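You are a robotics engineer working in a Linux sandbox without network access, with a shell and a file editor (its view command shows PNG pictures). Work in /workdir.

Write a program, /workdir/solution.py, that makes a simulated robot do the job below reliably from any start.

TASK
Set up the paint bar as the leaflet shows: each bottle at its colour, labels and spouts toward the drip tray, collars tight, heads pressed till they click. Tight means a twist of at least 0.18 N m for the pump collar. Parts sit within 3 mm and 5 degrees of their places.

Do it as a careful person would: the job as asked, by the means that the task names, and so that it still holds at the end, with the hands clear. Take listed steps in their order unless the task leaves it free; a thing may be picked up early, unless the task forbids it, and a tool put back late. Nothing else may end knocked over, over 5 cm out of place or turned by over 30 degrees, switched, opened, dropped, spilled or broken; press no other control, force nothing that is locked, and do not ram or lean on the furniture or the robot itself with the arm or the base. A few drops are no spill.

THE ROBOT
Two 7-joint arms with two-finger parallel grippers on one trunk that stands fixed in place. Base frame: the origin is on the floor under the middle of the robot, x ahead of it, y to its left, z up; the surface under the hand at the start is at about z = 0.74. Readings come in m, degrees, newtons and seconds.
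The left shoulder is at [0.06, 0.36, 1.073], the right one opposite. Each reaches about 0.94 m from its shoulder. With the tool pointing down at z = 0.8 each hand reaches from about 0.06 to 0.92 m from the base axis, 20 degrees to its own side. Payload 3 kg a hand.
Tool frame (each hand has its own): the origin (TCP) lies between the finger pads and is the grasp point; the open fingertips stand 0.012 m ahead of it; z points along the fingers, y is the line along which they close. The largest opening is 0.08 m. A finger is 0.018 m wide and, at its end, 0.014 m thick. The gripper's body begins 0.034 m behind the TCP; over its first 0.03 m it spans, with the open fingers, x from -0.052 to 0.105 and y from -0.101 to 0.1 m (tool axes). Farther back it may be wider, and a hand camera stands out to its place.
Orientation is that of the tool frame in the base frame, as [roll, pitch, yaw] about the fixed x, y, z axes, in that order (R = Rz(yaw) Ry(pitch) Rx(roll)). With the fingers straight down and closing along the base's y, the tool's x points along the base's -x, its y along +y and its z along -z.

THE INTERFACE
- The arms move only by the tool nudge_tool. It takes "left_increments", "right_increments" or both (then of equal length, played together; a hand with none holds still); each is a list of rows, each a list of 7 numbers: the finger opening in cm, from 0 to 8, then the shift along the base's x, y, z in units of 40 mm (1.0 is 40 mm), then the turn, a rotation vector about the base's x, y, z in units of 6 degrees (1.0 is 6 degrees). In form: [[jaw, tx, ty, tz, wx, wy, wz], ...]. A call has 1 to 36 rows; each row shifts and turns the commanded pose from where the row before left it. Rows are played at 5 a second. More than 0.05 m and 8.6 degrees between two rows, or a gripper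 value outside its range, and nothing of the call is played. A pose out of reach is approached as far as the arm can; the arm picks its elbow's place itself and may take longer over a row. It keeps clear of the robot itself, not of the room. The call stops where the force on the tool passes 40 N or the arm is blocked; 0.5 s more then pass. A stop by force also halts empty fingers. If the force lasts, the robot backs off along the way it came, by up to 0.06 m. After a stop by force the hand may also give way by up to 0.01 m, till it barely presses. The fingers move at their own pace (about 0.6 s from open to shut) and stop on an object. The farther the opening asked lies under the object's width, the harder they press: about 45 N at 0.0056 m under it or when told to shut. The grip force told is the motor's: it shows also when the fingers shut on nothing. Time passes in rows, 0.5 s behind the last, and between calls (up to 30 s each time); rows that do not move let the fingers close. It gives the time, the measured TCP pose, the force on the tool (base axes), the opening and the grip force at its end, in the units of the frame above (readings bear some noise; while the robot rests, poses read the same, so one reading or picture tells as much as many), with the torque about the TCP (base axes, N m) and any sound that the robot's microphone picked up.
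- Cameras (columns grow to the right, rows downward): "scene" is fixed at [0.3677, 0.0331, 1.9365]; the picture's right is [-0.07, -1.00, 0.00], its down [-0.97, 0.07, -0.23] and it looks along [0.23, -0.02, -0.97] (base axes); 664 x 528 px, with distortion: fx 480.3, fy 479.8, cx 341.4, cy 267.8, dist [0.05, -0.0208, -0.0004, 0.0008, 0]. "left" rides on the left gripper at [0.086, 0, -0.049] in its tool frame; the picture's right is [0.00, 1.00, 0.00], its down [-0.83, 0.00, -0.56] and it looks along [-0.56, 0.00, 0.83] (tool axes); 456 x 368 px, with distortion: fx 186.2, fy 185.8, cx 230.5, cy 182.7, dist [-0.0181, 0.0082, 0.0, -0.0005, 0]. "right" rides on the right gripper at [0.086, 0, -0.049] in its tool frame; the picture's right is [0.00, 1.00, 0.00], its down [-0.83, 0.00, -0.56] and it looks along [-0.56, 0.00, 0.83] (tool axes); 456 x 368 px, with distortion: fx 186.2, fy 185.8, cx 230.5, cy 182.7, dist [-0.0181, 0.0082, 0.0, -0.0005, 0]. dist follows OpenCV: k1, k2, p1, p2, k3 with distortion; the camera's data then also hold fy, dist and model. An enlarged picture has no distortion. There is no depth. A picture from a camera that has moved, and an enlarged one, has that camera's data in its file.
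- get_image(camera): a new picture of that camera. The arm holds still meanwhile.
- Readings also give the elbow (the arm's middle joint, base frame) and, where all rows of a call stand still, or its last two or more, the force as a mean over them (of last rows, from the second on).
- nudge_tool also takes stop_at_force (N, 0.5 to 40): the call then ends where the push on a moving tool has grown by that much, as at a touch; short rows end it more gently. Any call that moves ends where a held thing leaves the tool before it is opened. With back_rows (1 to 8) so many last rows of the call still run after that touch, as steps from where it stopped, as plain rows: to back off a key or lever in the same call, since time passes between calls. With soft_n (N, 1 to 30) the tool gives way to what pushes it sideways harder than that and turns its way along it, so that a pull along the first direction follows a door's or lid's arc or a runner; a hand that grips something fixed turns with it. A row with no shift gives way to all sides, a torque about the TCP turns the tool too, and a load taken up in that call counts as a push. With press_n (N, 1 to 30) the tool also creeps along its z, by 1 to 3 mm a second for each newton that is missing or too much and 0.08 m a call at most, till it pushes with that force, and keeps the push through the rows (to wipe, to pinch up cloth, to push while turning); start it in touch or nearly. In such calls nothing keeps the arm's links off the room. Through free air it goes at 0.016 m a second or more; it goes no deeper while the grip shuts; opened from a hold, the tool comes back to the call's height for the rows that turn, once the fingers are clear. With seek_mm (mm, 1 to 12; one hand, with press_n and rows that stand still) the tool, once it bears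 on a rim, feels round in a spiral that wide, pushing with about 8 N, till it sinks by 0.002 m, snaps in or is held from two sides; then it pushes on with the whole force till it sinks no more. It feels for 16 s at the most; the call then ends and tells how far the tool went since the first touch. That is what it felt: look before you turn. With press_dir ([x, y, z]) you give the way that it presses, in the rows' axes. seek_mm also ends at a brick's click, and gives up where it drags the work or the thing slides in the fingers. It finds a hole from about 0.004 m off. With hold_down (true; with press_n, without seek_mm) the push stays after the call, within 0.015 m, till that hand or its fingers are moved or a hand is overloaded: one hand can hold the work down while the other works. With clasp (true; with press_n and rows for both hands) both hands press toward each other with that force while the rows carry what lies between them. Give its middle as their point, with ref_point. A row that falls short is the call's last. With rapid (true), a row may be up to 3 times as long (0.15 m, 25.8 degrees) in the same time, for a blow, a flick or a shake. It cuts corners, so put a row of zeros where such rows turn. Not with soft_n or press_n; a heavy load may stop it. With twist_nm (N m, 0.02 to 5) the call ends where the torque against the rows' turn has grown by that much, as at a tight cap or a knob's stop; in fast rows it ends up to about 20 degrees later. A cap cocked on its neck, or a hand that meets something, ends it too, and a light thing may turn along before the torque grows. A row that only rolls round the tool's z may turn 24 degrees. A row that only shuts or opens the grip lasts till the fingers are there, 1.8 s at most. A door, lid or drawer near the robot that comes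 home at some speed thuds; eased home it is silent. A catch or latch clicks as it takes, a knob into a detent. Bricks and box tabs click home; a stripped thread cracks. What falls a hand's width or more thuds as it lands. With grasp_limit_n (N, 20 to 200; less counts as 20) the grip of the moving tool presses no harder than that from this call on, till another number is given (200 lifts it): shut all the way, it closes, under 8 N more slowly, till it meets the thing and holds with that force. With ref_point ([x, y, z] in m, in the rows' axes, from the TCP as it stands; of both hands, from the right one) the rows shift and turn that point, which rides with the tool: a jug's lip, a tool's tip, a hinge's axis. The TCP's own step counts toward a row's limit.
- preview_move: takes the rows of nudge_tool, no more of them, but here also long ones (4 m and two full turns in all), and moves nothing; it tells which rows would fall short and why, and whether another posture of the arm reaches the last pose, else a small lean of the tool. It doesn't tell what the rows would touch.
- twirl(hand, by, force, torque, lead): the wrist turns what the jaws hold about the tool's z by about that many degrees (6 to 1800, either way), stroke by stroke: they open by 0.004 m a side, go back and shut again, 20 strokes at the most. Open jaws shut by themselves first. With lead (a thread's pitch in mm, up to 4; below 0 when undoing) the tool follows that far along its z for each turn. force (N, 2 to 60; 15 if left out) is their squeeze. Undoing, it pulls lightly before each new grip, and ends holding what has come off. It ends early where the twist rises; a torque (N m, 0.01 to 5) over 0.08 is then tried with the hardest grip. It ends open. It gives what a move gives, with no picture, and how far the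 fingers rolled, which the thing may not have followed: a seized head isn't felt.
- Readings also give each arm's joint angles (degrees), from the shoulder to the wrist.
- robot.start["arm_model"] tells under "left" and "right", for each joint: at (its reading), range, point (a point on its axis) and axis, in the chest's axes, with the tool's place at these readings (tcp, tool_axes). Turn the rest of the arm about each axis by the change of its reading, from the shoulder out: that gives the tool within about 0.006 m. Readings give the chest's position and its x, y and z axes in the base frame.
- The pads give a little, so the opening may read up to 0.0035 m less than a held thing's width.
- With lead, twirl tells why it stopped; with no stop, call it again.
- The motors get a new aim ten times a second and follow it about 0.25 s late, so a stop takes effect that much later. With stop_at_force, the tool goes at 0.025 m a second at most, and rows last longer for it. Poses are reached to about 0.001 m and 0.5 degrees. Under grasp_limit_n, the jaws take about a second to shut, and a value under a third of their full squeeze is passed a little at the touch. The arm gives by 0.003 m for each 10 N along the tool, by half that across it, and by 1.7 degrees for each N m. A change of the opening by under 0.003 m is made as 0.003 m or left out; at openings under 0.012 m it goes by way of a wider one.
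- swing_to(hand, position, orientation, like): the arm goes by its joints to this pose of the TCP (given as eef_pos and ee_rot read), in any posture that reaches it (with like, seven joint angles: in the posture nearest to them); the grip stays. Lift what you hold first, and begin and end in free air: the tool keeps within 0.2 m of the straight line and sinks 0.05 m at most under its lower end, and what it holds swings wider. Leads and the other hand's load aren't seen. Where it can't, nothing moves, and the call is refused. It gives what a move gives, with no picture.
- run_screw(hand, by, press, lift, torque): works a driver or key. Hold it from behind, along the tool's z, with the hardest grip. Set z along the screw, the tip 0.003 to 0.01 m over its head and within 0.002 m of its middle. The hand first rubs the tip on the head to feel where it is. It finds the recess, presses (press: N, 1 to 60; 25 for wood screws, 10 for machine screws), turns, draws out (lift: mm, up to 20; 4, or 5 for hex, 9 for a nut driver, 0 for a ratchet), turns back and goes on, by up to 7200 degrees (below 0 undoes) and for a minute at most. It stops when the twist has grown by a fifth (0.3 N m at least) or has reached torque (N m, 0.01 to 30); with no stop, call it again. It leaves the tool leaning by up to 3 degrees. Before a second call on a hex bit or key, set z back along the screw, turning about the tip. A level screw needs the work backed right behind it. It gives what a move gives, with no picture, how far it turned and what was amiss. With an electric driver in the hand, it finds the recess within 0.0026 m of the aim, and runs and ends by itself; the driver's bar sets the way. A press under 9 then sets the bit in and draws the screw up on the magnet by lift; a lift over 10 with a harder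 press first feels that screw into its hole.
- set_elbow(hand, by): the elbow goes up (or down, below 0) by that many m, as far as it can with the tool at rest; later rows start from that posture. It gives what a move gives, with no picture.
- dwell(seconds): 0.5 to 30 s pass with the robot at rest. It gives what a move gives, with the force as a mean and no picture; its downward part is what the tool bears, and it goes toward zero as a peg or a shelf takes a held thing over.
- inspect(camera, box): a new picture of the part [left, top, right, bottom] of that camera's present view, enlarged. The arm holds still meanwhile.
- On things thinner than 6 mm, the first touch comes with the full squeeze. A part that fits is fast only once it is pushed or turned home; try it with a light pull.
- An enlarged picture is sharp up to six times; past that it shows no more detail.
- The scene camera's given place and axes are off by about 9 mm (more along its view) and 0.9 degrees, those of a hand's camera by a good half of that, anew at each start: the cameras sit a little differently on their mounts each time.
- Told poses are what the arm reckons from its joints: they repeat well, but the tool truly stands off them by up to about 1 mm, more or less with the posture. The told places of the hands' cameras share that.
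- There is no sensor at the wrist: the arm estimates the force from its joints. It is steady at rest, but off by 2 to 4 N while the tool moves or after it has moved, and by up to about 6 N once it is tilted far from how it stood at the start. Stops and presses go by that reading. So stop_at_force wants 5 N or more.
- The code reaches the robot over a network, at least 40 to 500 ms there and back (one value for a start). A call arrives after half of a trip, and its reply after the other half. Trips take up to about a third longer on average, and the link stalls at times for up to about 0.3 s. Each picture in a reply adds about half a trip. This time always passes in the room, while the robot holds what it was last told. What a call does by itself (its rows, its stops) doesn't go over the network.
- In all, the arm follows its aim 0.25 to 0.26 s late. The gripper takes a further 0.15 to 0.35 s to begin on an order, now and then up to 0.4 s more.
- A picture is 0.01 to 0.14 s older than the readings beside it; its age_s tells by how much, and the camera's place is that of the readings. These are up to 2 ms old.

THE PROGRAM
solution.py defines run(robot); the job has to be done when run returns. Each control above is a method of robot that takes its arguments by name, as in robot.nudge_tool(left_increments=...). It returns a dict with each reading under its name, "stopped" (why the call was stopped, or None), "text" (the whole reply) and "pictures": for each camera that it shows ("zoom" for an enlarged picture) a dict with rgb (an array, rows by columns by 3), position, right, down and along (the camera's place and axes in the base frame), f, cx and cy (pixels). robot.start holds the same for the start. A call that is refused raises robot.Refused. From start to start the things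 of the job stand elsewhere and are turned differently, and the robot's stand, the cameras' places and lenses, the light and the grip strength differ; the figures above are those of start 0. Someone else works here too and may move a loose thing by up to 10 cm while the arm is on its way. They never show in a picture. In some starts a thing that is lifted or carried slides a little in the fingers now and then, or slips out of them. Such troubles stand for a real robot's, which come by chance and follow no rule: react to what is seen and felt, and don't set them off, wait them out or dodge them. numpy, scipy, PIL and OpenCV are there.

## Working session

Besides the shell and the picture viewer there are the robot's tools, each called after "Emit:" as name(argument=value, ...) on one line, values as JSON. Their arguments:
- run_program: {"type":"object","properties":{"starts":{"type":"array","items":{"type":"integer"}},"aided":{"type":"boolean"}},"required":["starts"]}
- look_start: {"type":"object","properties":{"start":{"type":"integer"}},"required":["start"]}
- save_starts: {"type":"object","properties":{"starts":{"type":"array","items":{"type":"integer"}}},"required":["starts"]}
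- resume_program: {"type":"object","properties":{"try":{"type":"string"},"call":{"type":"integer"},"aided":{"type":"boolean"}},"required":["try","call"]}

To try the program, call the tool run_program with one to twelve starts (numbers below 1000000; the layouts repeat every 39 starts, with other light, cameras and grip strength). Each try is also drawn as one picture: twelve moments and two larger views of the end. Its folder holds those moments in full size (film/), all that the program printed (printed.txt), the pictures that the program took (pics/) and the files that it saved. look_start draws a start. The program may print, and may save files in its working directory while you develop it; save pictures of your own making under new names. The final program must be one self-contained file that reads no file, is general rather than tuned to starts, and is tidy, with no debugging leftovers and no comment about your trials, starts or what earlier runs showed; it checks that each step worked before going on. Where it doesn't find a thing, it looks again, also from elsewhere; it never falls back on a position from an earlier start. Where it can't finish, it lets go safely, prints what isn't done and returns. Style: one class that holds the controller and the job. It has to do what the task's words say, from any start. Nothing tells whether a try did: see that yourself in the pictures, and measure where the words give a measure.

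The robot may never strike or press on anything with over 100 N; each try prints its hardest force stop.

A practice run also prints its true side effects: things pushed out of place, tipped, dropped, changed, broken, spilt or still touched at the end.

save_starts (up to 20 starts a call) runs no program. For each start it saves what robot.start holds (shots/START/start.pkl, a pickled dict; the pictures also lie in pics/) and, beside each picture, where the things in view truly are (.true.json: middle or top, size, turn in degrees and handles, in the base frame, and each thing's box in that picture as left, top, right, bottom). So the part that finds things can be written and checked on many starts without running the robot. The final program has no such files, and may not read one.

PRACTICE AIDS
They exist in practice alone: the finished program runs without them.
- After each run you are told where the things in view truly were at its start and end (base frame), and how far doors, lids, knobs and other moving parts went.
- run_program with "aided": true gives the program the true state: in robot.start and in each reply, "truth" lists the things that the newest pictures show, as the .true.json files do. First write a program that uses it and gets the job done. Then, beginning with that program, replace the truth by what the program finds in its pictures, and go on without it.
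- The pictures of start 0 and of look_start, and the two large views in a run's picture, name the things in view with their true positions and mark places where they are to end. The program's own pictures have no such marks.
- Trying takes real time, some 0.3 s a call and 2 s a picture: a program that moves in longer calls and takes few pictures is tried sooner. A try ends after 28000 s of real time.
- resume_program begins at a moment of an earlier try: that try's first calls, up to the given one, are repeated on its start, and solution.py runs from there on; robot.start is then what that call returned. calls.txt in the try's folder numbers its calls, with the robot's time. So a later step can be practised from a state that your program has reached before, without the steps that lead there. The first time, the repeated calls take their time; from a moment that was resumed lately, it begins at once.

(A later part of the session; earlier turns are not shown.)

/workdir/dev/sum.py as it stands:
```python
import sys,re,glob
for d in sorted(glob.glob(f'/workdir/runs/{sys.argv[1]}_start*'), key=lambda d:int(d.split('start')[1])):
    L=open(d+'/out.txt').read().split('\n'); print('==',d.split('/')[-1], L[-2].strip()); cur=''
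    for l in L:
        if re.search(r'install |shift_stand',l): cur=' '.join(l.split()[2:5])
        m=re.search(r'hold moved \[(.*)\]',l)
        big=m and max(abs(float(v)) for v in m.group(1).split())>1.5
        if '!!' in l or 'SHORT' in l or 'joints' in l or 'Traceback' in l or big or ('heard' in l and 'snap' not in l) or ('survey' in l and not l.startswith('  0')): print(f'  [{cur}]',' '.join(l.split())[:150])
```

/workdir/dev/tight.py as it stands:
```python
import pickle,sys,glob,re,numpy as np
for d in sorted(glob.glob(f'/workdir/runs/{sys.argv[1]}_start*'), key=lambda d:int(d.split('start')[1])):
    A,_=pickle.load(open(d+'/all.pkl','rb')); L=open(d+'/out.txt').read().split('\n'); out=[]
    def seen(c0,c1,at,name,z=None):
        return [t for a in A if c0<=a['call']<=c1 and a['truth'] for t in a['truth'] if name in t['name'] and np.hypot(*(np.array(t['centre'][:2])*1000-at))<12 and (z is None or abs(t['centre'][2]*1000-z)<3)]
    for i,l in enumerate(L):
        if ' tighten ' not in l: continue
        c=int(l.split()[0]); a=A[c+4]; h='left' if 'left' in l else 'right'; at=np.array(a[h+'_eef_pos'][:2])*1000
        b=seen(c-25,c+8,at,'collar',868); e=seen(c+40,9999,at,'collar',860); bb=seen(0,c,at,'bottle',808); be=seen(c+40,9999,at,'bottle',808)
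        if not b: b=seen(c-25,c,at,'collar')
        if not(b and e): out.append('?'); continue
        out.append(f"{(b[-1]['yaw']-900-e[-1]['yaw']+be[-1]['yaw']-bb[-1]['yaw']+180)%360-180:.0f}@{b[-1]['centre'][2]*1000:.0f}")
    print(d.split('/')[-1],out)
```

Emit:
run_program(starts=[7,42,52,46,0,9,12,14,19,56,57,85], aided=true)

```text
start 7: the program ran to its end; ended at 1784 s after 891 calls; force stops 0; side effects: none; picture: runs/027_start7/film.png
truly, at the start (base frame, m): paint bar stand middle [0.525, 0.03, 0.761], turned 14.0 degrees; square yellow paint bottle middle [0.483, 0.329, 0.796], turned -167.0 degrees; pump barrel middle [0.889, -0.161, 0.813], turned -99.0 degrees; square blue paint bottle middle [0.582, 0.331, 0.796], turned -143.0 degrees; pump barrel middle [0.878, -0.23, 0.813], turned -99.0 degrees; square green paint bottle middle [0.604, 0.238, 0.796], turned -84.0 degrees; pump barrel middle [0.867, -0.299, 0.813], turned -99.0 degrees; drip tray middle [0.789, 0.258, 0.748], turned -93.0 degrees; steel grate middle [0.688, 0.389, 0.752], turned 107.0 degrees; pump collar middle [0.544, -0.168, 0.748], turned -148.0 degrees; pump head middle [0.786, -0.144, 0.774], turned -99.0 degrees; pump collar middle [0.475, -0.245, 0.748], turned 22.0 degrees; pump head middle [0.774, -0.213, 0.774], turned -99.0 degrees; pump collar middle [0.484, -0.325, 0.748], turned 102.0 degrees; pump head middle [0.763, -0.282, 0.774], turned -99.0 degrees; drying board middle [0.787, -0.215, 0.788], turned -99.0 degrees
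truly, at the end (base frame, m): paint bar stand middle [0.526, 0.031, 0.761], turned 14.0 degrees; square yellow paint bottle middle [0.446, 0.046, 0.808], turned 14.0 degrees; pump barrel middle [0.446, 0.045, 0.841], turned -76.0 degrees; square blue paint bottle middle [0.518, 0.064, 0.808], turned 14.0 degrees; pump barrel middle [0.519, 0.064, 0.841], turned -43.0 degrees; square green paint bottle middle [0.59, 0.082, 0.808], turned 14.0 degrees; pump barrel middle [0.591, 0.082, 0.841], turned -76.0 degrees; drip tray middle [0.534, -0.005, 0.758], turned 13.0 degrees; steel grate middle [0.533, -0.004, 0.766], turned -167.0 degrees; pump collar middle [0.518, 0.064, 0.86], turned 31.0 degrees; pump head middle [0.452, 0.021, 0.905], turned 14.0 degrees; pump collar middle [0.446, 0.046, 0.86], turned -146.0 degrees; pump head middle [0.525, 0.04, 0.905], turned 13.0 degrees; pump collar middle [0.59, 0.082, 0.86], turned -62.0 degrees; pump head middle [0.596, 0.058, 0.905], turned 14.0 degrees
The paint bar is set up.

start 42: the program ran to its end; ended at 1698 s after 885 calls; force stops 0; side effects: none; picture: runs/027_start42/film.png
truly, at the start (base frame, m): paint bar stand middle [0.747, 0.056, 0.761], turned 99.0 degrees; square yellow paint bottle middle [0.594, 0.383, 0.796], turned -139.0 degrees; pump barrel middle [0.903, -0.219, 0.813], turned -107.0 degrees; square blue paint bottle middle [0.476, 0.392, 0.796], turned -37.0 degrees; pump barrel middle [0.883, -0.286, 0.813], turned -107.0 degrees; square green paint bottle middle [0.662, 0.292, 0.796], turned 164.0 degrees; pump barrel middle [0.862, -0.352, 0.813], turned -107.0 degrees; drip tray middle [0.767, 0.318, 0.748], turned -108.0 degrees; steel grate middle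 [0.622, 0.514, 0.752], turned 158.0 degrees; pump collar middle [0.574, -0.115, 0.748], turned -21.0 degrees; pump head middle [0.803, -0.188, 0.774], turned -107.0 degrees; pump collar middle [0.681, -0.193, 0.752], turned 156.0 degrees; pump head middle [0.782, -0.255, 0.774], turned -107.0 degrees; pump collar middle [0.495, -0.298, 0.748], turned 11.0 degrees; pump head middle [0.762, -0.321, 0.774], turned -107.0 degrees; drying board middle [0.794, -0.258, 0.788], turned -107.0 degrees
truly, at the end (base frame, m): paint bar stand middle [0.6, 0.08, 0.761], turned 99.0 degrees; square yellow paint bottle middle [0.578, 0.001, 0.808], turned 99.0 degrees; pump barrel middle [0.578, 0.002, 0.841], turned -72.0 degrees; square blue paint bottle middle [0.566, 0.075, 0.808], turned 101.0 degrees; pump barrel middle [0.566, 0.075, 0.841], turned -81.0 degrees; square green paint bottle middle [0.555, 0.149, 0.808], turned 99.0 degrees; pump barrel middle [0.556, 0.149, 0.841], turned -52.0 degrees; drip tray middle [0.636, 0.085, 0.758], turned 99.0 degrees; steel grate middle [0.635, 0.086, 0.766], turned 99.0 degrees; pump collar middle [0.566, 0.075, 0.86], turned -180.0 degrees; pump head middle [0.602, 0.006, 0.905], turned 99.0 degrees; pump collar middle [0.555, 0.149, 0.86], turned 5.0 degrees; pump head middle [0.591, 0.079, 0.905], turned 99.0 degrees; pump collar middle [0.578, 0.001, 0.86], turned -157.0 degrees; pump head middle [0.58, 0.153, 0.906], turned 99.0 degrees
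the head doesn't sit right
The paint bar is set up.

start 52: the program ran to its end; ended at 2472 s after 1250 calls; force stops 0; side effects: none; picture: runs/027_start52/film.png
truly, at the start (base frame, m): paint bar stand middle [0.729, 0.068, 0.761], turned -55.0 degrees; square yellow paint bottle middle [0.468, 0.361, 0.796], turned 107.0 degrees; pump barrel middle [0.809, -0.217, 0.813], turned -97.0 degrees; square blue paint bottle middle [0.575, 0.467, 0.796], turned 151.0 degrees; pump barrel middle [0.8, -0.286, 0.813], turned -97.0 degrees; square green paint bottle middle [0.562, 0.267, 0.796], turned -30.0 degrees; pump barrel middle [0.791, -0.355, 0.813], turned -97.0 degrees; drip tray middle [0.774, 0.346, 0.748], turned -101.0 degrees; steel grate middle [0.669, 0.357, 0.752], turned 77.0 degrees; pump collar middle [0.554, -0.027, 0.748], turned 35.0 degrees; pump head middle [0.705, -0.203, 0.774], turned -97.0 degrees; pump collar middle [0.463, -0.153, 0.748], turned -39.0 degrees; pump head middle [0.696, -0.273, 0.774], turned -97.0 degrees; pump collar middle [0.617, -0.287, 0.754], turned 164.0 degrees; pump head middle [0.687, -0.342, 0.774], turned -97.0 degrees; paint bar leaflet middle [0.964, 0.33, 0.873], turned -90.0 degrees
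truly, at the end (base frame, m): paint bar stand middle [0.46, 0.14, 0.761], turned -56.0 degrees; square yellow paint bottle middle [0.447, 0.221, 0.808], turned -56.0 degrees; pump barrel middle [0.447, 0.222, 0.841], turned -56.0 degrees; square blue paint bottle middle [0.489, 0.16, 0.808], turned -56.0 degrees; pump barrel middle [0.489, 0.16, 0.841], turned -56.0 degrees; square green paint bottle middle [0.53, 0.098, 0.808], turned -56.0 degrees; pump barrel middle [0.531, 0.098, 0.841], turned -57.0 degrees; drip tray middle [0.432, 0.12, 0.758], turned -56.0 degrees; steel grate middle [0.431, 0.12, 0.766], turned 124.0 degrees; pump collar middle [0.53, 0.098, 0.86], turned -153.0 degrees; pump head middle [0.427, 0.208, 0.905], turned -56.0 degrees; pump collar middle [0.447, 0.221, 0.86], turned 162.0 degrees; pump head middle [0.469, 0.146, 0.904], turned -55.0 degrees; pump collar middle [0.489, 0.16, 0.86], turned 21.0 degrees; pump head middle [0.51, 0.084, 0.905], turned -56.0 degrees
the tray has slipped out of the fingers
the blue bottle has slipped out of the fingers
the blue bottle doesn't go into its place
the blue bottle doesn't go into its place
The paint bar is set up.

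start 46: the program ran to its end; ended at 1779 s after 875 calls; force stops 0; side effects: none; picture: runs/027_start46/film.png
truly, at the start (base frame, m): paint bar stand middle [0.525, 0.03, 0.761], turned 14.0 degrees; square yellow paint bottle middle [0.483, 0.329, 0.796], turned -167.0 degrees; pump barrel middle [0.889, -0.161, 0.813], turned -99.0 degrees; square blue paint bottle middle [0.582, 0.331, 0.796], turned -143.0 degrees; pump barrel middle [0.878, -0.23, 0.813], turned -99.0 degrees; square green paint bottle middle [0.604, 0.238, 0.796], turned -84.0 degrees; pump barrel middle [0.867, -0.299, 0.813], turned -99.0 degrees; drip tray middle [0.789, 0.258, 0.748], turned -93.0 degrees; steel grate middle [0.688, 0.389, 0.752], turned 107.0 degrees; pump collar middle [0.544, -0.168, 0.748], turned -148.0 degrees; pump head middle [0.786, -0.144, 0.774], turned -99.0 degrees; pump collar middle [0.475, -0.245, 0.748], turned 22.0 degrees; pump head middle [0.774, -0.213, 0.774], turned -99.0 degrees; pump collar middle [0.484, -0.325, 0.748], turned 102.0 degrees; pump head middle [0.763, -0.282, 0.774], turned -99.0 degrees; drying board middle [0.787, -0.215, 0.788], turned -99.0 degrees
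truly, at the end (base frame, m): paint bar stand middle [0.525, 0.031, 0.761], turned 13.0 degrees; square yellow paint bottle middle [0.446, 0.048, 0.808], turned 13.0 degrees; pump barrel middle [0.446, 0.048, 0.841], turned -77.0 degrees; square blue paint bottle middle [0.518, 0.064, 0.808], turned 13.0 degrees; pump barrel middle [0.517, 0.064, 0.841], turned -47.0 degrees; square green paint bottle middle [0.589, 0.081, 0.808], turned 13.0 degrees; pump barrel middle [0.589, 0.081, 0.841], turned -78.0 degrees; drip tray middle [0.533, -0.004, 0.758], turned 13.0 degrees; steel grate middle [0.533, -0.004, 0.766], turned -166.0 degrees; pump collar middle [0.518, 0.064, 0.86], turned 33.0 degrees; pump head middle [0.452, 0.024, 0.906], turned 14.0 degrees; pump collar middle [0.446, 0.048, 0.86], turned -155.0 degrees; pump head middle [0.523, 0.039, 0.906], turned 14.0 degrees; pump collar middle [0.589, 0.081, 0.86], turned -67.0 degrees; pump head middle [0.595, 0.057, 0.905], turned 14.0 degrees
the tray has slipped out of the fingers
The paint bar is set up.

start 0: the program ran to its end; ended at 1756 s after 981 calls; force stops 0; side effects: none; picture: runs/027_start0/film.png
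truly, at the start (base frame, m): paint bar stand middle [0.725, -0.07, 0.761], turned 74.0 degrees; square yellow paint bottle middle [0.535, 0.211, 0.796], turned 75.0 degrees; pump barrel middle [0.83, -0.291, 0.813], turned -81.0 degrees; square blue paint bottle middle [0.622, 0.402, 0.796], turned -117.0 degrees; pump barrel middle [0.84, -0.361, 0.813], turned -81.0 degrees; square green paint bottle middle [0.559, 0.039, 0.796], turned 166.0 degrees; pump barrel middle [0.85, -0.43, 0.813], turned -81.0 degrees; drip tray middle [0.774, 0.284, 0.748], turned 82.0 degrees; steel grate middle [0.643, 0.182, 0.752], turned -88.0 degrees; pump collar middle [0.44, -0.121, 0.748], turned -161.0 degrees; pump head middle [0.725, -0.307, 0.774], turned -81.0 degrees; pump collar middle [0.432, -0.33, 0.748], turned 13.0 degrees; pump head middle [0.736, -0.376, 0.774], turned -81.0 degrees; pump collar middle [0.67, -0.508, 0.753], turned -158.0 degrees; pump head middle [0.746, -0.446, 0.774], turned -81.0 degrees; drying board middle [0.749, -0.374, 0.788], turned -81.0 degrees
truly, at the end (base frame, m): paint bar stand middle [0.659, -0.081, 0.761], turned 74.0 degrees; square yellow paint bottle middle [0.607, -0.142, 0.808], turned 74.0 degrees; pump barrel middle [0.607, -0.141, 0.841], turned -79.0 degrees; square blue paint bottle middle [0.628, -0.071, 0.808], turned 74.0 degrees; pump barrel middle [0.628, -0.07, 0.841], turned -17.0 degrees; square green paint bottle middle [0.648, 0.0, 0.808], turned 74.0 degrees; pump barrel middle [0.649, 0.001, 0.841], turned -46.0 degrees; drip tray middle [0.694, -0.092, 0.758], turned 74.0 degrees; steel grate middle [0.694, -0.092, 0.766], turned -106.0 degrees; pump collar middle [0.627, -0.071, 0.86], turned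 20.0 degrees; pump head middle [0.631, -0.148, 0.905], turned 74.0 degrees; pump collar middle [0.648, 0.0, 0.86], turned 21.0 degrees; pump head middle [0.652, -0.078, 0.905], turned 74.0 degrees; pump collar middle [0.607, -0.142, 0.86], turned 58.0 degrees; pump head middle [0.673, -0.006, 0.905], turned 74.0 degrees
the collar has slipped out of the fingers
The paint bar is set up.

start 9: the program ran to its end; ended at 1888 s after 988 calls; force stops 0; side effects: none; picture: runs/027_start9/film.png
truly, at the start (base frame, m): paint bar stand middle [0.529, 0.035, 0.761], turned -6.0 degrees; square yellow paint bottle middle [0.526, 0.342, 0.796], turned 164.0 degrees; pump barrel middle [0.82, -0.146, 0.813], turned -91.0 degrees; square blue paint bottle middle [0.548, 0.487, 0.796], turned 25.0 degrees; pump barrel middle [0.819, -0.216, 0.813], turned -91.0 degrees; square green paint bottle middle [0.709, 0.159, 0.796], turned -155.0 degrees; pump barrel middle [0.818, -0.286, 0.813], turned -91.0 degrees; drip tray middle [0.806, 0.369, 0.748], turned -98.0 degrees; steel grate middle [0.659, 0.336, 0.752], turned -135.0 degrees; pump collar middle [0.538, -0.143, 0.748], turned 7.0 degrees; pump head middle [0.715, -0.145, 0.774], turned -91.0 degrees; pump collar middle [0.599, -0.235, 0.752], turned 28.0 degrees; pump head middle [0.713, -0.215, 0.774], turned -91.0 degrees; pump collar middle [0.427, -0.281, 0.748], turned -53.0 degrees; pump head middle [0.712, -0.285, 0.774], turned -91.0 degrees; drying board middle [0.726, -0.215, 0.788], turned -91.0 degrees
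truly, at the end (base frame, m): paint bar stand middle [0.529, 0.035, 0.761], turned -6.0 degrees; square yellow paint bottle middle [0.458, 0.078, 0.808], turned -6.0 degrees; pump barrel middle [0.458, 0.077, 0.841], turned -66.0 degrees; square blue paint bottle middle [0.533, 0.07, 0.808], turned -6.0 degrees; pump barrel middle [0.533, 0.07, 0.841], turned -31.0 degrees; square green paint bottle middle [0.607, 0.062, 0.808], turned -6.0 degrees; pump barrel middle [0.607, 0.062, 0.841], turned -64.0 degrees; drip tray middle [0.525, -0.001, 0.758], turned 174.0 degrees; steel grate middle [0.525, -0.002, 0.766], turned 174.0 degrees; pump collar middle [0.458, 0.078, 0.86], turned -157.0 degrees; pump head middle [0.456, 0.052, 0.905], turned -5.0 degrees; pump collar middle [0.607, 0.062, 0.86], turned -126.0 degrees; pump head middle [0.53, 0.045, 0.906], turned -6.0 degrees; pump collar middle [0.533, 0.07, 0.86], turned 131.0 degrees; pump head middle [0.605, 0.037, 0.906], turned -6.0 degrees
the tray doesn't sit right
the grate has moved
the fingers missed the grate
the fingers missed the grate
the fingers met something on their way to the grate
the fingers met something on their way to the grate
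the head doesn't sit right
the head doesn't sit right
the head doesn't sit right
The paint bar is set up.

start 12: the program ran to its end; ended at 1664 s after 846 calls; force stops 0; side effects: none; picture: runs/027_start12/film.png
truly, at the start (base frame, m): paint bar stand middle [0.591, 0.068, 0.761], turned -177.0 degrees; square yellow paint bottle middle [0.617, 0.351, 0.796], turned -178.0 degrees; pump barrel middle [0.855, -0.168, 0.813], turned -107.0 degrees; square blue paint bottle middle [0.554, 0.592, 0.796], turned 56.0 degrees; pump barrel middle [0.834, -0.235, 0.813], turned -107.0 degrees; square green paint bottle middle [0.603, 0.21, 0.796], turned 22.0 degrees; pump barrel middle [0.814, -0.302, 0.813], turned -107.0 degrees; drip tray middle [0.775, 0.386, 0.748], turned 97.0 degrees; steel grate middle [0.69, 0.325, 0.752], turned -93.0 degrees; pump collar middle [0.53, -0.135, 0.748], turned 58.0 degrees; pump head middle [0.754, -0.137, 0.774], turned -107.0 degrees; pump collar middle [0.648, -0.195, 0.754], turned 26.0 degrees; pump head middle [0.734, -0.204, 0.774], turned -107.0 degrees; pump collar middle [0.446, -0.263, 0.748], turned -145.0 degrees; pump head middle [0.714, -0.272, 0.774], turned -107.0 degrees; drying board middle [0.746, -0.208, 0.788], turned -107.0 degrees
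truly, at the end (base frame, m): paint bar stand middle [0.591, 0.068, 0.761], turned -177.0 degrees; square yellow paint bottle middle [0.666, 0.038, 0.808], turned -177.0 degrees; pump barrel middle [0.667, 0.038, 0.841], turned -85.0 degrees; square blue paint bottle middle [0.592, 0.034, 0.808], turned -177.0 degrees; pump barrel middle [0.593, 0.034, 0.841], turned -87.0 degrees; square green paint bottle middle [0.519, 0.032, 0.808], turned -177.0 degrees; pump barrel middle [0.519, 0.032, 0.841], turned -58.0 degrees; drip tray middle [0.589, 0.104, 0.758], turned 2.0 degrees; steel grate middle [0.588, 0.105, 0.766], turned -178.0 degrees; pump collar middle [0.592, 0.034, 0.86], turned -129.0 degrees; pump head middle [0.665, 0.063, 0.905], turned -177.0 degrees; pump collar middle [0.519, 0.032, 0.86], turned -149.0 degrees; pump head middle [0.591, 0.059, 0.906], turned -177.0 degrees; pump collar middle [0.666, 0.038, 0.86], turned 55.0 degrees; pump head middle [0.517, 0.057, 0.905], turned -177.0 degrees
the head doesn't sit right
The paint bar is set up.

start 14: the program ran to its end; ended at 1771 s after 859 calls; force stops 0; side effects: none; picture: runs/027_start14/film.png
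truly, at the start (base frame, m): paint bar stand middle [0.559, 0.03, 0.761], turned -66.0 degrees; square yellow paint bottle middle [0.579, 0.36, 0.796], turned 86.0 degrees; pump barrel middle [0.785, -0.17, 0.813], turned -90.0 degrees; square blue paint bottle middle [0.608, 0.455, 0.796], turned 29.0 degrees; pump barrel middle [0.785, -0.24, 0.813], turned -90.0 degrees; square green paint bottle middle [0.55, 0.277, 0.796], turned -176.0 degrees; pump barrel middle [0.785, -0.31, 0.813], turned -90.0 degrees; drip tray middle [0.8, 0.33, 0.748], turned -90.0 degrees; steel grate middle [0.7, 0.364, 0.752], turned -92.0 degrees; pump collar middle [0.489, -0.198, 0.748], turned 130.0 degrees; pump head middle [0.68, -0.17, 0.774], turned -90.0 degrees; pump collar middle [0.594, -0.279, 0.754], turned -37.0 degrees; pump head middle [0.68, -0.24, 0.774], turned -90.0 degrees; pump collar middle [0.537, -0.379, 0.748], turned -42.0 degrees; pump head middle [0.68, -0.31, 0.774], turned -90.0 degrees; drying board middle [0.693, -0.24, 0.788], turned -90.0 degrees
truly, at the end (base frame, m): paint bar stand middle [0.559, 0.03, 0.761], turned -66.0 degrees; square yellow paint bottle middle [0.56, 0.111, 0.808], turned -66.0 degrees; pump barrel middle [0.561, 0.112, 0.841], turned -63.0 degrees; square blue paint bottle middle [0.591, 0.044, 0.808], turned -66.0 degrees; pump barrel middle [0.591, 0.044, 0.841], turned -66.0 degrees; square green paint bottle middle [0.621, -0.023, 0.808], turned -66.0 degrees; pump barrel middle [0.622, -0.023, 0.841], turned -67.0 degrees; drip tray middle [0.526, 0.014, 0.758], turned -66.0 degrees; steel grate middle [0.525, 0.014, 0.766], turned -66.0 degrees; pump collar middle [0.56, 0.111, 0.86], turned -34.0 degrees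; pump head middle [0.538, 0.101, 0.905], turned -66.0 degrees; pump collar middle [0.621, -0.023, 0.86], turned 165.0 degrees; pump head middle [0.568, 0.034, 0.905], turned -65.0 degrees; pump collar middle [0.591, 0.044, 0.86], turned 147.0 degrees; pump head middle [0.599, -0.033, 0.905], turned -66.0 degrees
The paint bar is set up.

start 19: the program ran to its end; ended at 1780 s after 924 calls; force stops 0; side effects: none; picture: runs/027_start19/film.png
truly, at the start (base frame, m): paint bar stand middle [0.583, 0.163, 0.761], turned -82.0 degrees; square yellow paint bottle middle [0.514, 0.407, 0.796], turned 146.0 degrees; pump barrel middle [0.828, -0.122, 0.813], turned -104.0 degrees; square blue paint bottle middle [0.602, 0.509, 0.796], turned 2.0 degrees; pump barrel middle [0.81, -0.19, 0.813], turned -104.0 degrees; square green paint bottle middle [0.606, 0.377, 0.796], turned 64.0 degrees; pump barrel middle [0.793, -0.257, 0.813], turned -104.0 degrees; drip tray middle [0.796, 0.51, 0.748], turned 73.0 degrees; steel grate middle [0.695, 0.428, 0.752], turned 93.0 degrees; pump collar middle [0.691, -0.032, 0.753], turned 173.0 degrees; pump head middle [0.726, -0.095, 0.774], turned -104.0 degrees; pump collar middle [0.455, -0.01, 0.748], turned 95.0 degrees; pump head middle [0.708, -0.163, 0.774], turned -104.0 degrees; pump collar middle [0.574, -0.23, 0.753], turned -166.0 degrees; pump head middle [0.691, -0.231, 0.774], turned -104.0 degrees; drying board middle [0.721, -0.166, 0.788], turned -104.0 degrees
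truly, at the end (base frame, m): paint bar stand middle [0.583, 0.163, 0.761], turned -82.0 degrees; square yellow paint bottle middle [0.605, 0.241, 0.808], turned -82.0 degrees; pump barrel middle [0.605, 0.241, 0.841], turned -83.0 degrees; square blue paint bottle middle [0.616, 0.168, 0.808], turned -81.0 degrees; pump barrel middle [0.616, 0.168, 0.841], turned -82.0 degrees; square green paint bottle middle [0.627, 0.095, 0.808], turned -82.0 degrees; pump barrel middle [0.627, 0.096, 0.841], turned -83.0 degrees; drip tray middle [0.547, 0.158, 0.758], turned 98.0 degrees; steel grate middle [0.547, 0.157, 0.766], turned 98.0 degrees; pump collar middle [0.605, 0.241, 0.86], turned -6.0 degrees; pump head middle [0.581, 0.237, 0.906], turned -80.0 degrees; pump collar middle [0.627, 0.095, 0.86], turned -74.0 degrees; pump head middle [0.591, 0.164, 0.906], turned -82.0 degrees; pump collar middle [0.616, 0.168, 0.86], turned 40.0 degrees; pump head middle [0.603, 0.092, 0.905], turned -82.0 degrees
the tray doesn't sit right
the tray isn't where it was
The paint bar is set up.

start 56: the program ran to its end; ended at 1966 s after 977 calls; force stops 0; side effects: none; picture: runs/027_start56/film.png
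truly, at the start (base frame, m): paint bar stand middle [0.641, 0.106, 0.761], turned 62.0 degrees; square yellow paint bottle middle [0.466, 0.346, 0.796], turned 10.0 degrees; pump barrel middle [0.792, -0.137, 0.813], turned -86.0 degrees; square blue paint bottle middle [0.612, 0.455, 0.796], turned -3.0 degrees; pump barrel middle [0.797, -0.207, 0.813], turned -86.0 degrees; square green paint bottle middle [0.712, 0.292, 0.796], turned 6.0 degrees; pump barrel middle [0.802, -0.277, 0.813], turned -86.0 degrees; drip tray middle [0.804, 0.382, 0.748], turned -84.0 degrees; steel grate middle [0.696, 0.473, 0.752], turned -80.0 degrees; pump collar middle [0.511, -0.079, 0.748], turned 90.0 degrees; pump head middle [0.687, -0.145, 0.774], turned -86.0 degrees; pump collar middle [0.615, -0.221, 0.754], turned -86.0 degrees; pump head middle [0.692, -0.215, 0.774], turned -86.0 degrees; pump collar middle [0.498, -0.227, 0.748], turned -54.0 degrees; pump head middle [0.697, -0.285, 0.774], turned -86.0 degrees; drying board middle [0.705, -0.214, 0.788], turned -86.0 degrees
truly, at the end (base frame, m): paint bar stand middle [0.519, 0.12, 0.761], turned 77.0 degrees; square yellow paint bottle middle [0.47, 0.056, 0.808], turned 77.0 degrees; pump barrel middle [0.471, 0.056, 0.841], turned -43.0 degrees; square blue paint bottle middle [0.485, 0.128, 0.808], turned 77.0 degrees; pump barrel middle [0.485, 0.128, 0.841], turned -43.0 degrees; square green paint bottle middle [0.502, 0.2, 0.808], turned 77.0 degrees; pump barrel middle [0.502, 0.201, 0.841], turned -43.0 degrees; drip tray middle [0.553, 0.112, 0.758], turned -103.0 degrees; steel grate middle [0.554, 0.113, 0.766], turned -103.0 degrees; pump collar middle [0.502, 0.2, 0.86], turned -84.0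 degrees; pump head middle [0.495, 0.051, 0.905], turned 78.0 degrees; pump collar middle [0.485, 0.128, 0.86], turned 123.0 degrees; pump head middle [0.51, 0.122, 0.906], turned 78.0 degrees; pump collar middle [0.47, 0.056, 0.86], turned 137.0 degrees; pump head middle [0.527, 0.196, 0.905], turned 78.0 degrees
the tray doesn't go into its place
The paint bar is set up.

start 57: the program ran to its end; ended at 1574 s after 924 calls; force stops 0; side effects: none; picture: runs/027_start57/film.png
truly, at the start (base frame, m): paint bar stand middle [0.864, -0.02, 0.761], turned 172.0 degrees; square yellow paint bottle middle [0.48, 0.171, 0.796], turned 116.0 degrees; pump barrel middle [0.785, -0.17, 0.813], turned -90.0 degrees; square blue paint bottle middle [0.668, 0.35, 0.796], turned 37.0 degrees; pump barrel middle [0.785, -0.24, 0.813], turned -90.0 degrees; square green paint bottle middle [0.564, 0.246, 0.796], turned -9.0 degrees; pump barrel middle [0.785, -0.31, 0.813], turned -90.0 degrees; drip tray middle [0.774, 0.345, 0.748], turned -87.0 degrees; steel grate middle [0.65, 0.145, 0.752], turned -170.0 degrees; pump collar middle [0.488, -0.148, 0.748], turned 88.0 degrees; pump head middle [0.68, -0.17, 0.774], turned -90.0 degrees; pump collar middle [0.435, -0.218, 0.748], turned 83.0 degrees; pump head middle [0.68, -0.24, 0.774], turned -90.0 degrees; pump collar middle [0.765, -0.429, 0.748], turned -23.0 degrees; pump head middle [0.68, -0.31, 0.774], turned -90.0 degrees; drying board middle [0.693, -0.24, 0.788], turned -90.0 degrees
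truly, at the end (base frame, m): paint bar stand middle [0.44, -0.019, 0.761], turned -143.0 degrees; square yellow paint bottle middle [0.521, -0.002, 0.808], turned -143.0 degrees; pump barrel middle [0.521, -0.002, 0.841], turned -54.0 degrees; square blue paint bottle middle [0.461, -0.046, 0.808], turned -143.0 degrees; pump barrel middle [0.462, -0.046, 0.841], turned -55.0 degrees; square green paint bottle middle [0.402, -0.091, 0.808], turned -143.0 degrees; pump barrel middle [0.403, -0.091, 0.841], turned -54.0 degrees; drip tray middle [0.42, 0.01, 0.758], turned -143.0 degrees; steel grate middle [0.418, 0.011, 0.766], turned -143.0 degrees; pump collar middle [0.402, -0.091, 0.86], turned -84.0 degrees; pump head middle [0.506, 0.018, 0.905], turned -143.0 degrees; pump collar middle [0.461, -0.046, 0.86], turned -106.0 degrees; pump head middle [0.447, -0.026, 0.905], turned -144.0 degrees; pump collar middle [0.521, -0.002, 0.86], turned 178.0 degrees; pump head middle [0.388, -0.07, 0.905], turned -144.0 degrees
The paint bar is set up.

start 85: the program ran to its end; ended at 1604 s after 873 calls; force stops 0; side effects: none; picture: runs/027_start85/film.png
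truly, at the start (base frame, m): paint bar stand middle [0.525, 0.03, 0.761], turned 14.0 degrees; square yellow paint bottle middle [0.483, 0.329, 0.796], turned -167.0 degrees; pump barrel middle [0.889, -0.162, 0.813], turned -99.0 degrees; square blue paint bottle middle [0.582, 0.331, 0.796], turned -143.0 degrees; pump barrel middle [0.878, -0.231, 0.813], turned -99.0 degrees; square green paint bottle middle [0.604, 0.238, 0.796], turned -84.0 degrees; pump barrel middle [0.866, -0.3, 0.813], turned -99.0 degrees; drip tray middle [0.789, 0.258, 0.748], turned -93.0 degrees; steel grate middle [0.688, 0.388, 0.752], turned 107.0 degrees; pump collar middle [0.544, -0.169, 0.748], turned -148.0 degrees; pump head middle [0.786, -0.144, 0.774], turned -99.0 degrees; pump collar middle [0.475, -0.246, 0.748], turned 22.0 degrees; pump head middle [0.774, -0.213, 0.774], turned -99.0 degrees; pump collar middle [0.484, -0.326, 0.748], turned 102.0 degrees; pump head middle [0.763, -0.283, 0.774], turned -99.0 degrees; drying board middle [0.787, -0.216, 0.788], turned -99.0 degrees
truly, at the end (base frame, m): paint bar stand middle [0.525, 0.03, 0.761], turned 14.0 degrees; square yellow paint bottle middle [0.446, 0.046, 0.808], turned 14.0 degrees; pump barrel middle [0.447, 0.046, 0.841], turned -73.0 degrees; square blue paint bottle middle [0.518, 0.064, 0.808], turned 14.0 degrees; pump barrel middle [0.518, 0.064, 0.841], turned -46.0 degrees; square green paint bottle middle [0.59, 0.081, 0.808], turned 14.0 degrees; pump barrel middle [0.591, 0.081, 0.841], turned -77.0 degrees; drip tray middle [0.535, -0.004, 0.758], turned 13.0 degrees; steel grate middle [0.535, -0.005, 0.766], turned -167.0 degrees; pump collar middle [0.446, 0.046, 0.86], turned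 26.0 degrees; pump head middle [0.453, 0.021, 0.905], turned 13.0 degrees; pump collar middle [0.518, 0.064, 0.86], turned -156.0 degrees; pump head middle [0.524, 0.039, 0.905], turned 13.0 degrees; pump collar middle [0.59, 0.081, 0.86], turned -49.0 degrees; pump head middle [0.596, 0.056, 0.905], turned 13.0 degrees
The paint bar is set up.
```

```bash
cd /workdir; python3 dev/tight.py 027 | cut -c1-200; python3 dev/sum.py 027 | grep -v "joints\|survey$" | cut -c1-150
```

```text
027_start0 ['11@868', '12@868', '10@868']
027_start7 ['11@868', '-38@868', '11@868']
027_start9 ['-12@868', '11@868', '12@868']
027_start12 ['-36@868', '-61@867', '12@868']
027_start14 ['-13@868', '-8@868', '12@868']
027_start19 ['12@868', '11@868', '10@868']
027_start42 ['-15@868', '-13@868', '10@868']
027_start46 ['12@868', '12@868', '-61@868']
027_start52 ['13@868', '13@868', '-37@868']
027_start56 ['12@868', '14@868', '-84@867']
027_start57 ['10@868', '11@868', '17@868']
027_start85 ['-85@867', '-10@868', '11@868']
== 027_start0 981  1756  end; real 2008 cpu 66
  [shift_stand plan(right cost] 124 226 hold moved [ 3.2 -0.9 -6.6 -2.7 -10.5 -0.3]
  [install collar8] 405 732 . right 18 [ 553.7 -198.7 942.1] F [-0.6, -0.7, 0.5] T [0.01, -0.13, -0.07] w 0.0 stopped in row 14 (right hand): the held
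  [install collar8] 405 732 !! the collar has slipped out of the fingers
== 027_start7 891  1784  end; real 2007 cpu 47
  [install tray3] 93 202 hold moved [-0. -0. -2.3 -0. 0.1 -0.1]
== 027_start9 988  1887  end; real 1997 cpu 55
  [install tray3] 70 152 hold moved [-0.3 -0.1 -4.2 -2.3 0.9 0.3]
  [install tray3] 83 174 !! the tray doesn't sit right
  [install grate4] 121 242 !! the grate has moved
  [install grate4] 143 282 !! the fingers missed the grate
  [install grate4] 162 314 !! the fingers missed the grate
  [install grate4] 179 343 !! the fingers met something on their way to the grate
  [install grate4] 196 372 !! the fingers met something on their way to the grate
  [install green bottle7] 333 656 hold moved [ 2.3 -1.1 -3.5 -0.5 -1.1 -0. ]
  [install head16] 934 1763 !! the head doesn't sit right
  [install head16] 967 1837 !! the head doesn't sit right
  [install head16] 976 1859 !! the head doesn't sit right
== 027_start12 846  1664  end; real 1900 cpu 51
  [install tray3] 72 162 hold moved [ 0.4 -1.3 -1.8 -0.5 -0.8 0.3]
  [install head16] 837 1640 !! the head doesn't sit right
== 027_start14 859  1771  end; real 2030 cpu 50
  [install tray3] 72 169 hold moved [ 0.5 0.6 -2.2 2. -2.1 -0.2]
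== 027_start19 924  1779  end; real 1981 cpu 90
  [install tray3] 83 174 !! the tray doesn't sit right
  [install tray3] 91 189 !! the tray isn't where it was
  [install head14] 796 1560 hold moved [-0.1 -0.1 0.4 -0.1 0.7 -3.3]
== 027_start42 885  1698  end; real 1876 cpu 51
  [shift_stand plan(left cost] 123 247 hold moved [-0.8 -0.5 -1.8 -1.1 0.5 0.1]
  [install barrel12] 337 657 hold moved [ 0.3 0.3 -21.4 0.3 0. 0. ]
  [install head15] 814 1556 !! the head doesn't sit right
== 027_start46 875  1779  end; real 1920 cpu 85
  [install tray3] 73 160 !! the tray has slipped out of the fingers
  [install head14] 747 1552 hold moved [-0.2 0.1 0.4 0.3 0.3 -5.7]
  [install head16] 838 1706 hold moved [ 0.1 1.2 -0.3 1.4 0.1 5.2]
== 027_start52 1250  2472  end; real 2584 cpu 105
  [shift_stand plan(left cost] 123 251 . left 31 [713.6 324.1 913.9] F [-1.2, -1.9, -0.3] T [0.38, -0.09, 0.21] w 0.0 stopped in row 7 (left hand): th
  [shift_stand plan(left cost] 123 251 !! the tray has slipped out of the fingers
  [install blue bottle6] 292 602 . left 36 [557.4 400.5 997.7] F [-1.0, 0.7, 0.9] T [-0.04, -0.08, 0.05] w 0.0 stopped in row 11 (left hand): the held
  [install blue bottle6] 292 602 !! the blue bottle has slipped out of the fingers
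  [install blue bottle6] 445 908 !! the blue bottle doesn't go into its place
  [install blue bottle6] 507 1044 hold moved [ 0.2 0.7 -2.5 0.5 -0.1 -0.1]
  [install blue bottle6] 559 1140 !! the blue bottle doesn't go into its place
  [install barrel11] 680 1383 hold moved [ 0.1 0. -2.1 0.7 0.2 0. ]
  [install head15] 1169 2332 hold moved [ 3.4 2.3 -3.9 5.5 -7.7 0.7]
== 027_start56 977  1966  end; real 2105 cpu 55
  [shift_stand plan(right cost] 122 259 hold moved [ 1.6 -0. -1.9 0.4 -2.6 0.2]
  [shift_stand plan(right cost] 177 370 !! the tray doesn't go into its place
  [install tray3] 207 430 hold moved [ 1.7 0. -1.8 0.6 -2.2 0.3]
  [install barrel11] 399 815 hold moved [-0.7 1.1 0.1 3.2 1.1 0. ]
== 027_start57 924  1574  end; real 1770 cpu 56
  [shift_stand plan(right cost] 147 265 hold moved [ 0.2 -0.8 -1.7 -1.1 0.3 -0.1]
== 027_start85 873  1604  end; real 1807 cpu 47
  [install head15] 784 1454 hold moved [-0.5 0. 0.5 0. 0.1 -2.7]
```

```bash
cd /workdir; cat dev/lg.sh; wc -l dev/p*.py
```

```text
#!/bin/bash
# lg.sh RUN from to  (call numbers)
awk -v a=$2 -v b=$3 '$1>=a && $1<=b' /workdir/runs/$1/out.txt | sed 's/stopped in row/STOP/; s/(\(right\|left\) hand): the force on.*//; s/step \[[^]]*\]//' | tr -s ' ' | cut -c1-150
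  506 dev/p1_vision.py
 1189 dev/p2_job.py
  116 dev/p3_dev.py
   12 dev/press.py
 1823 total
```

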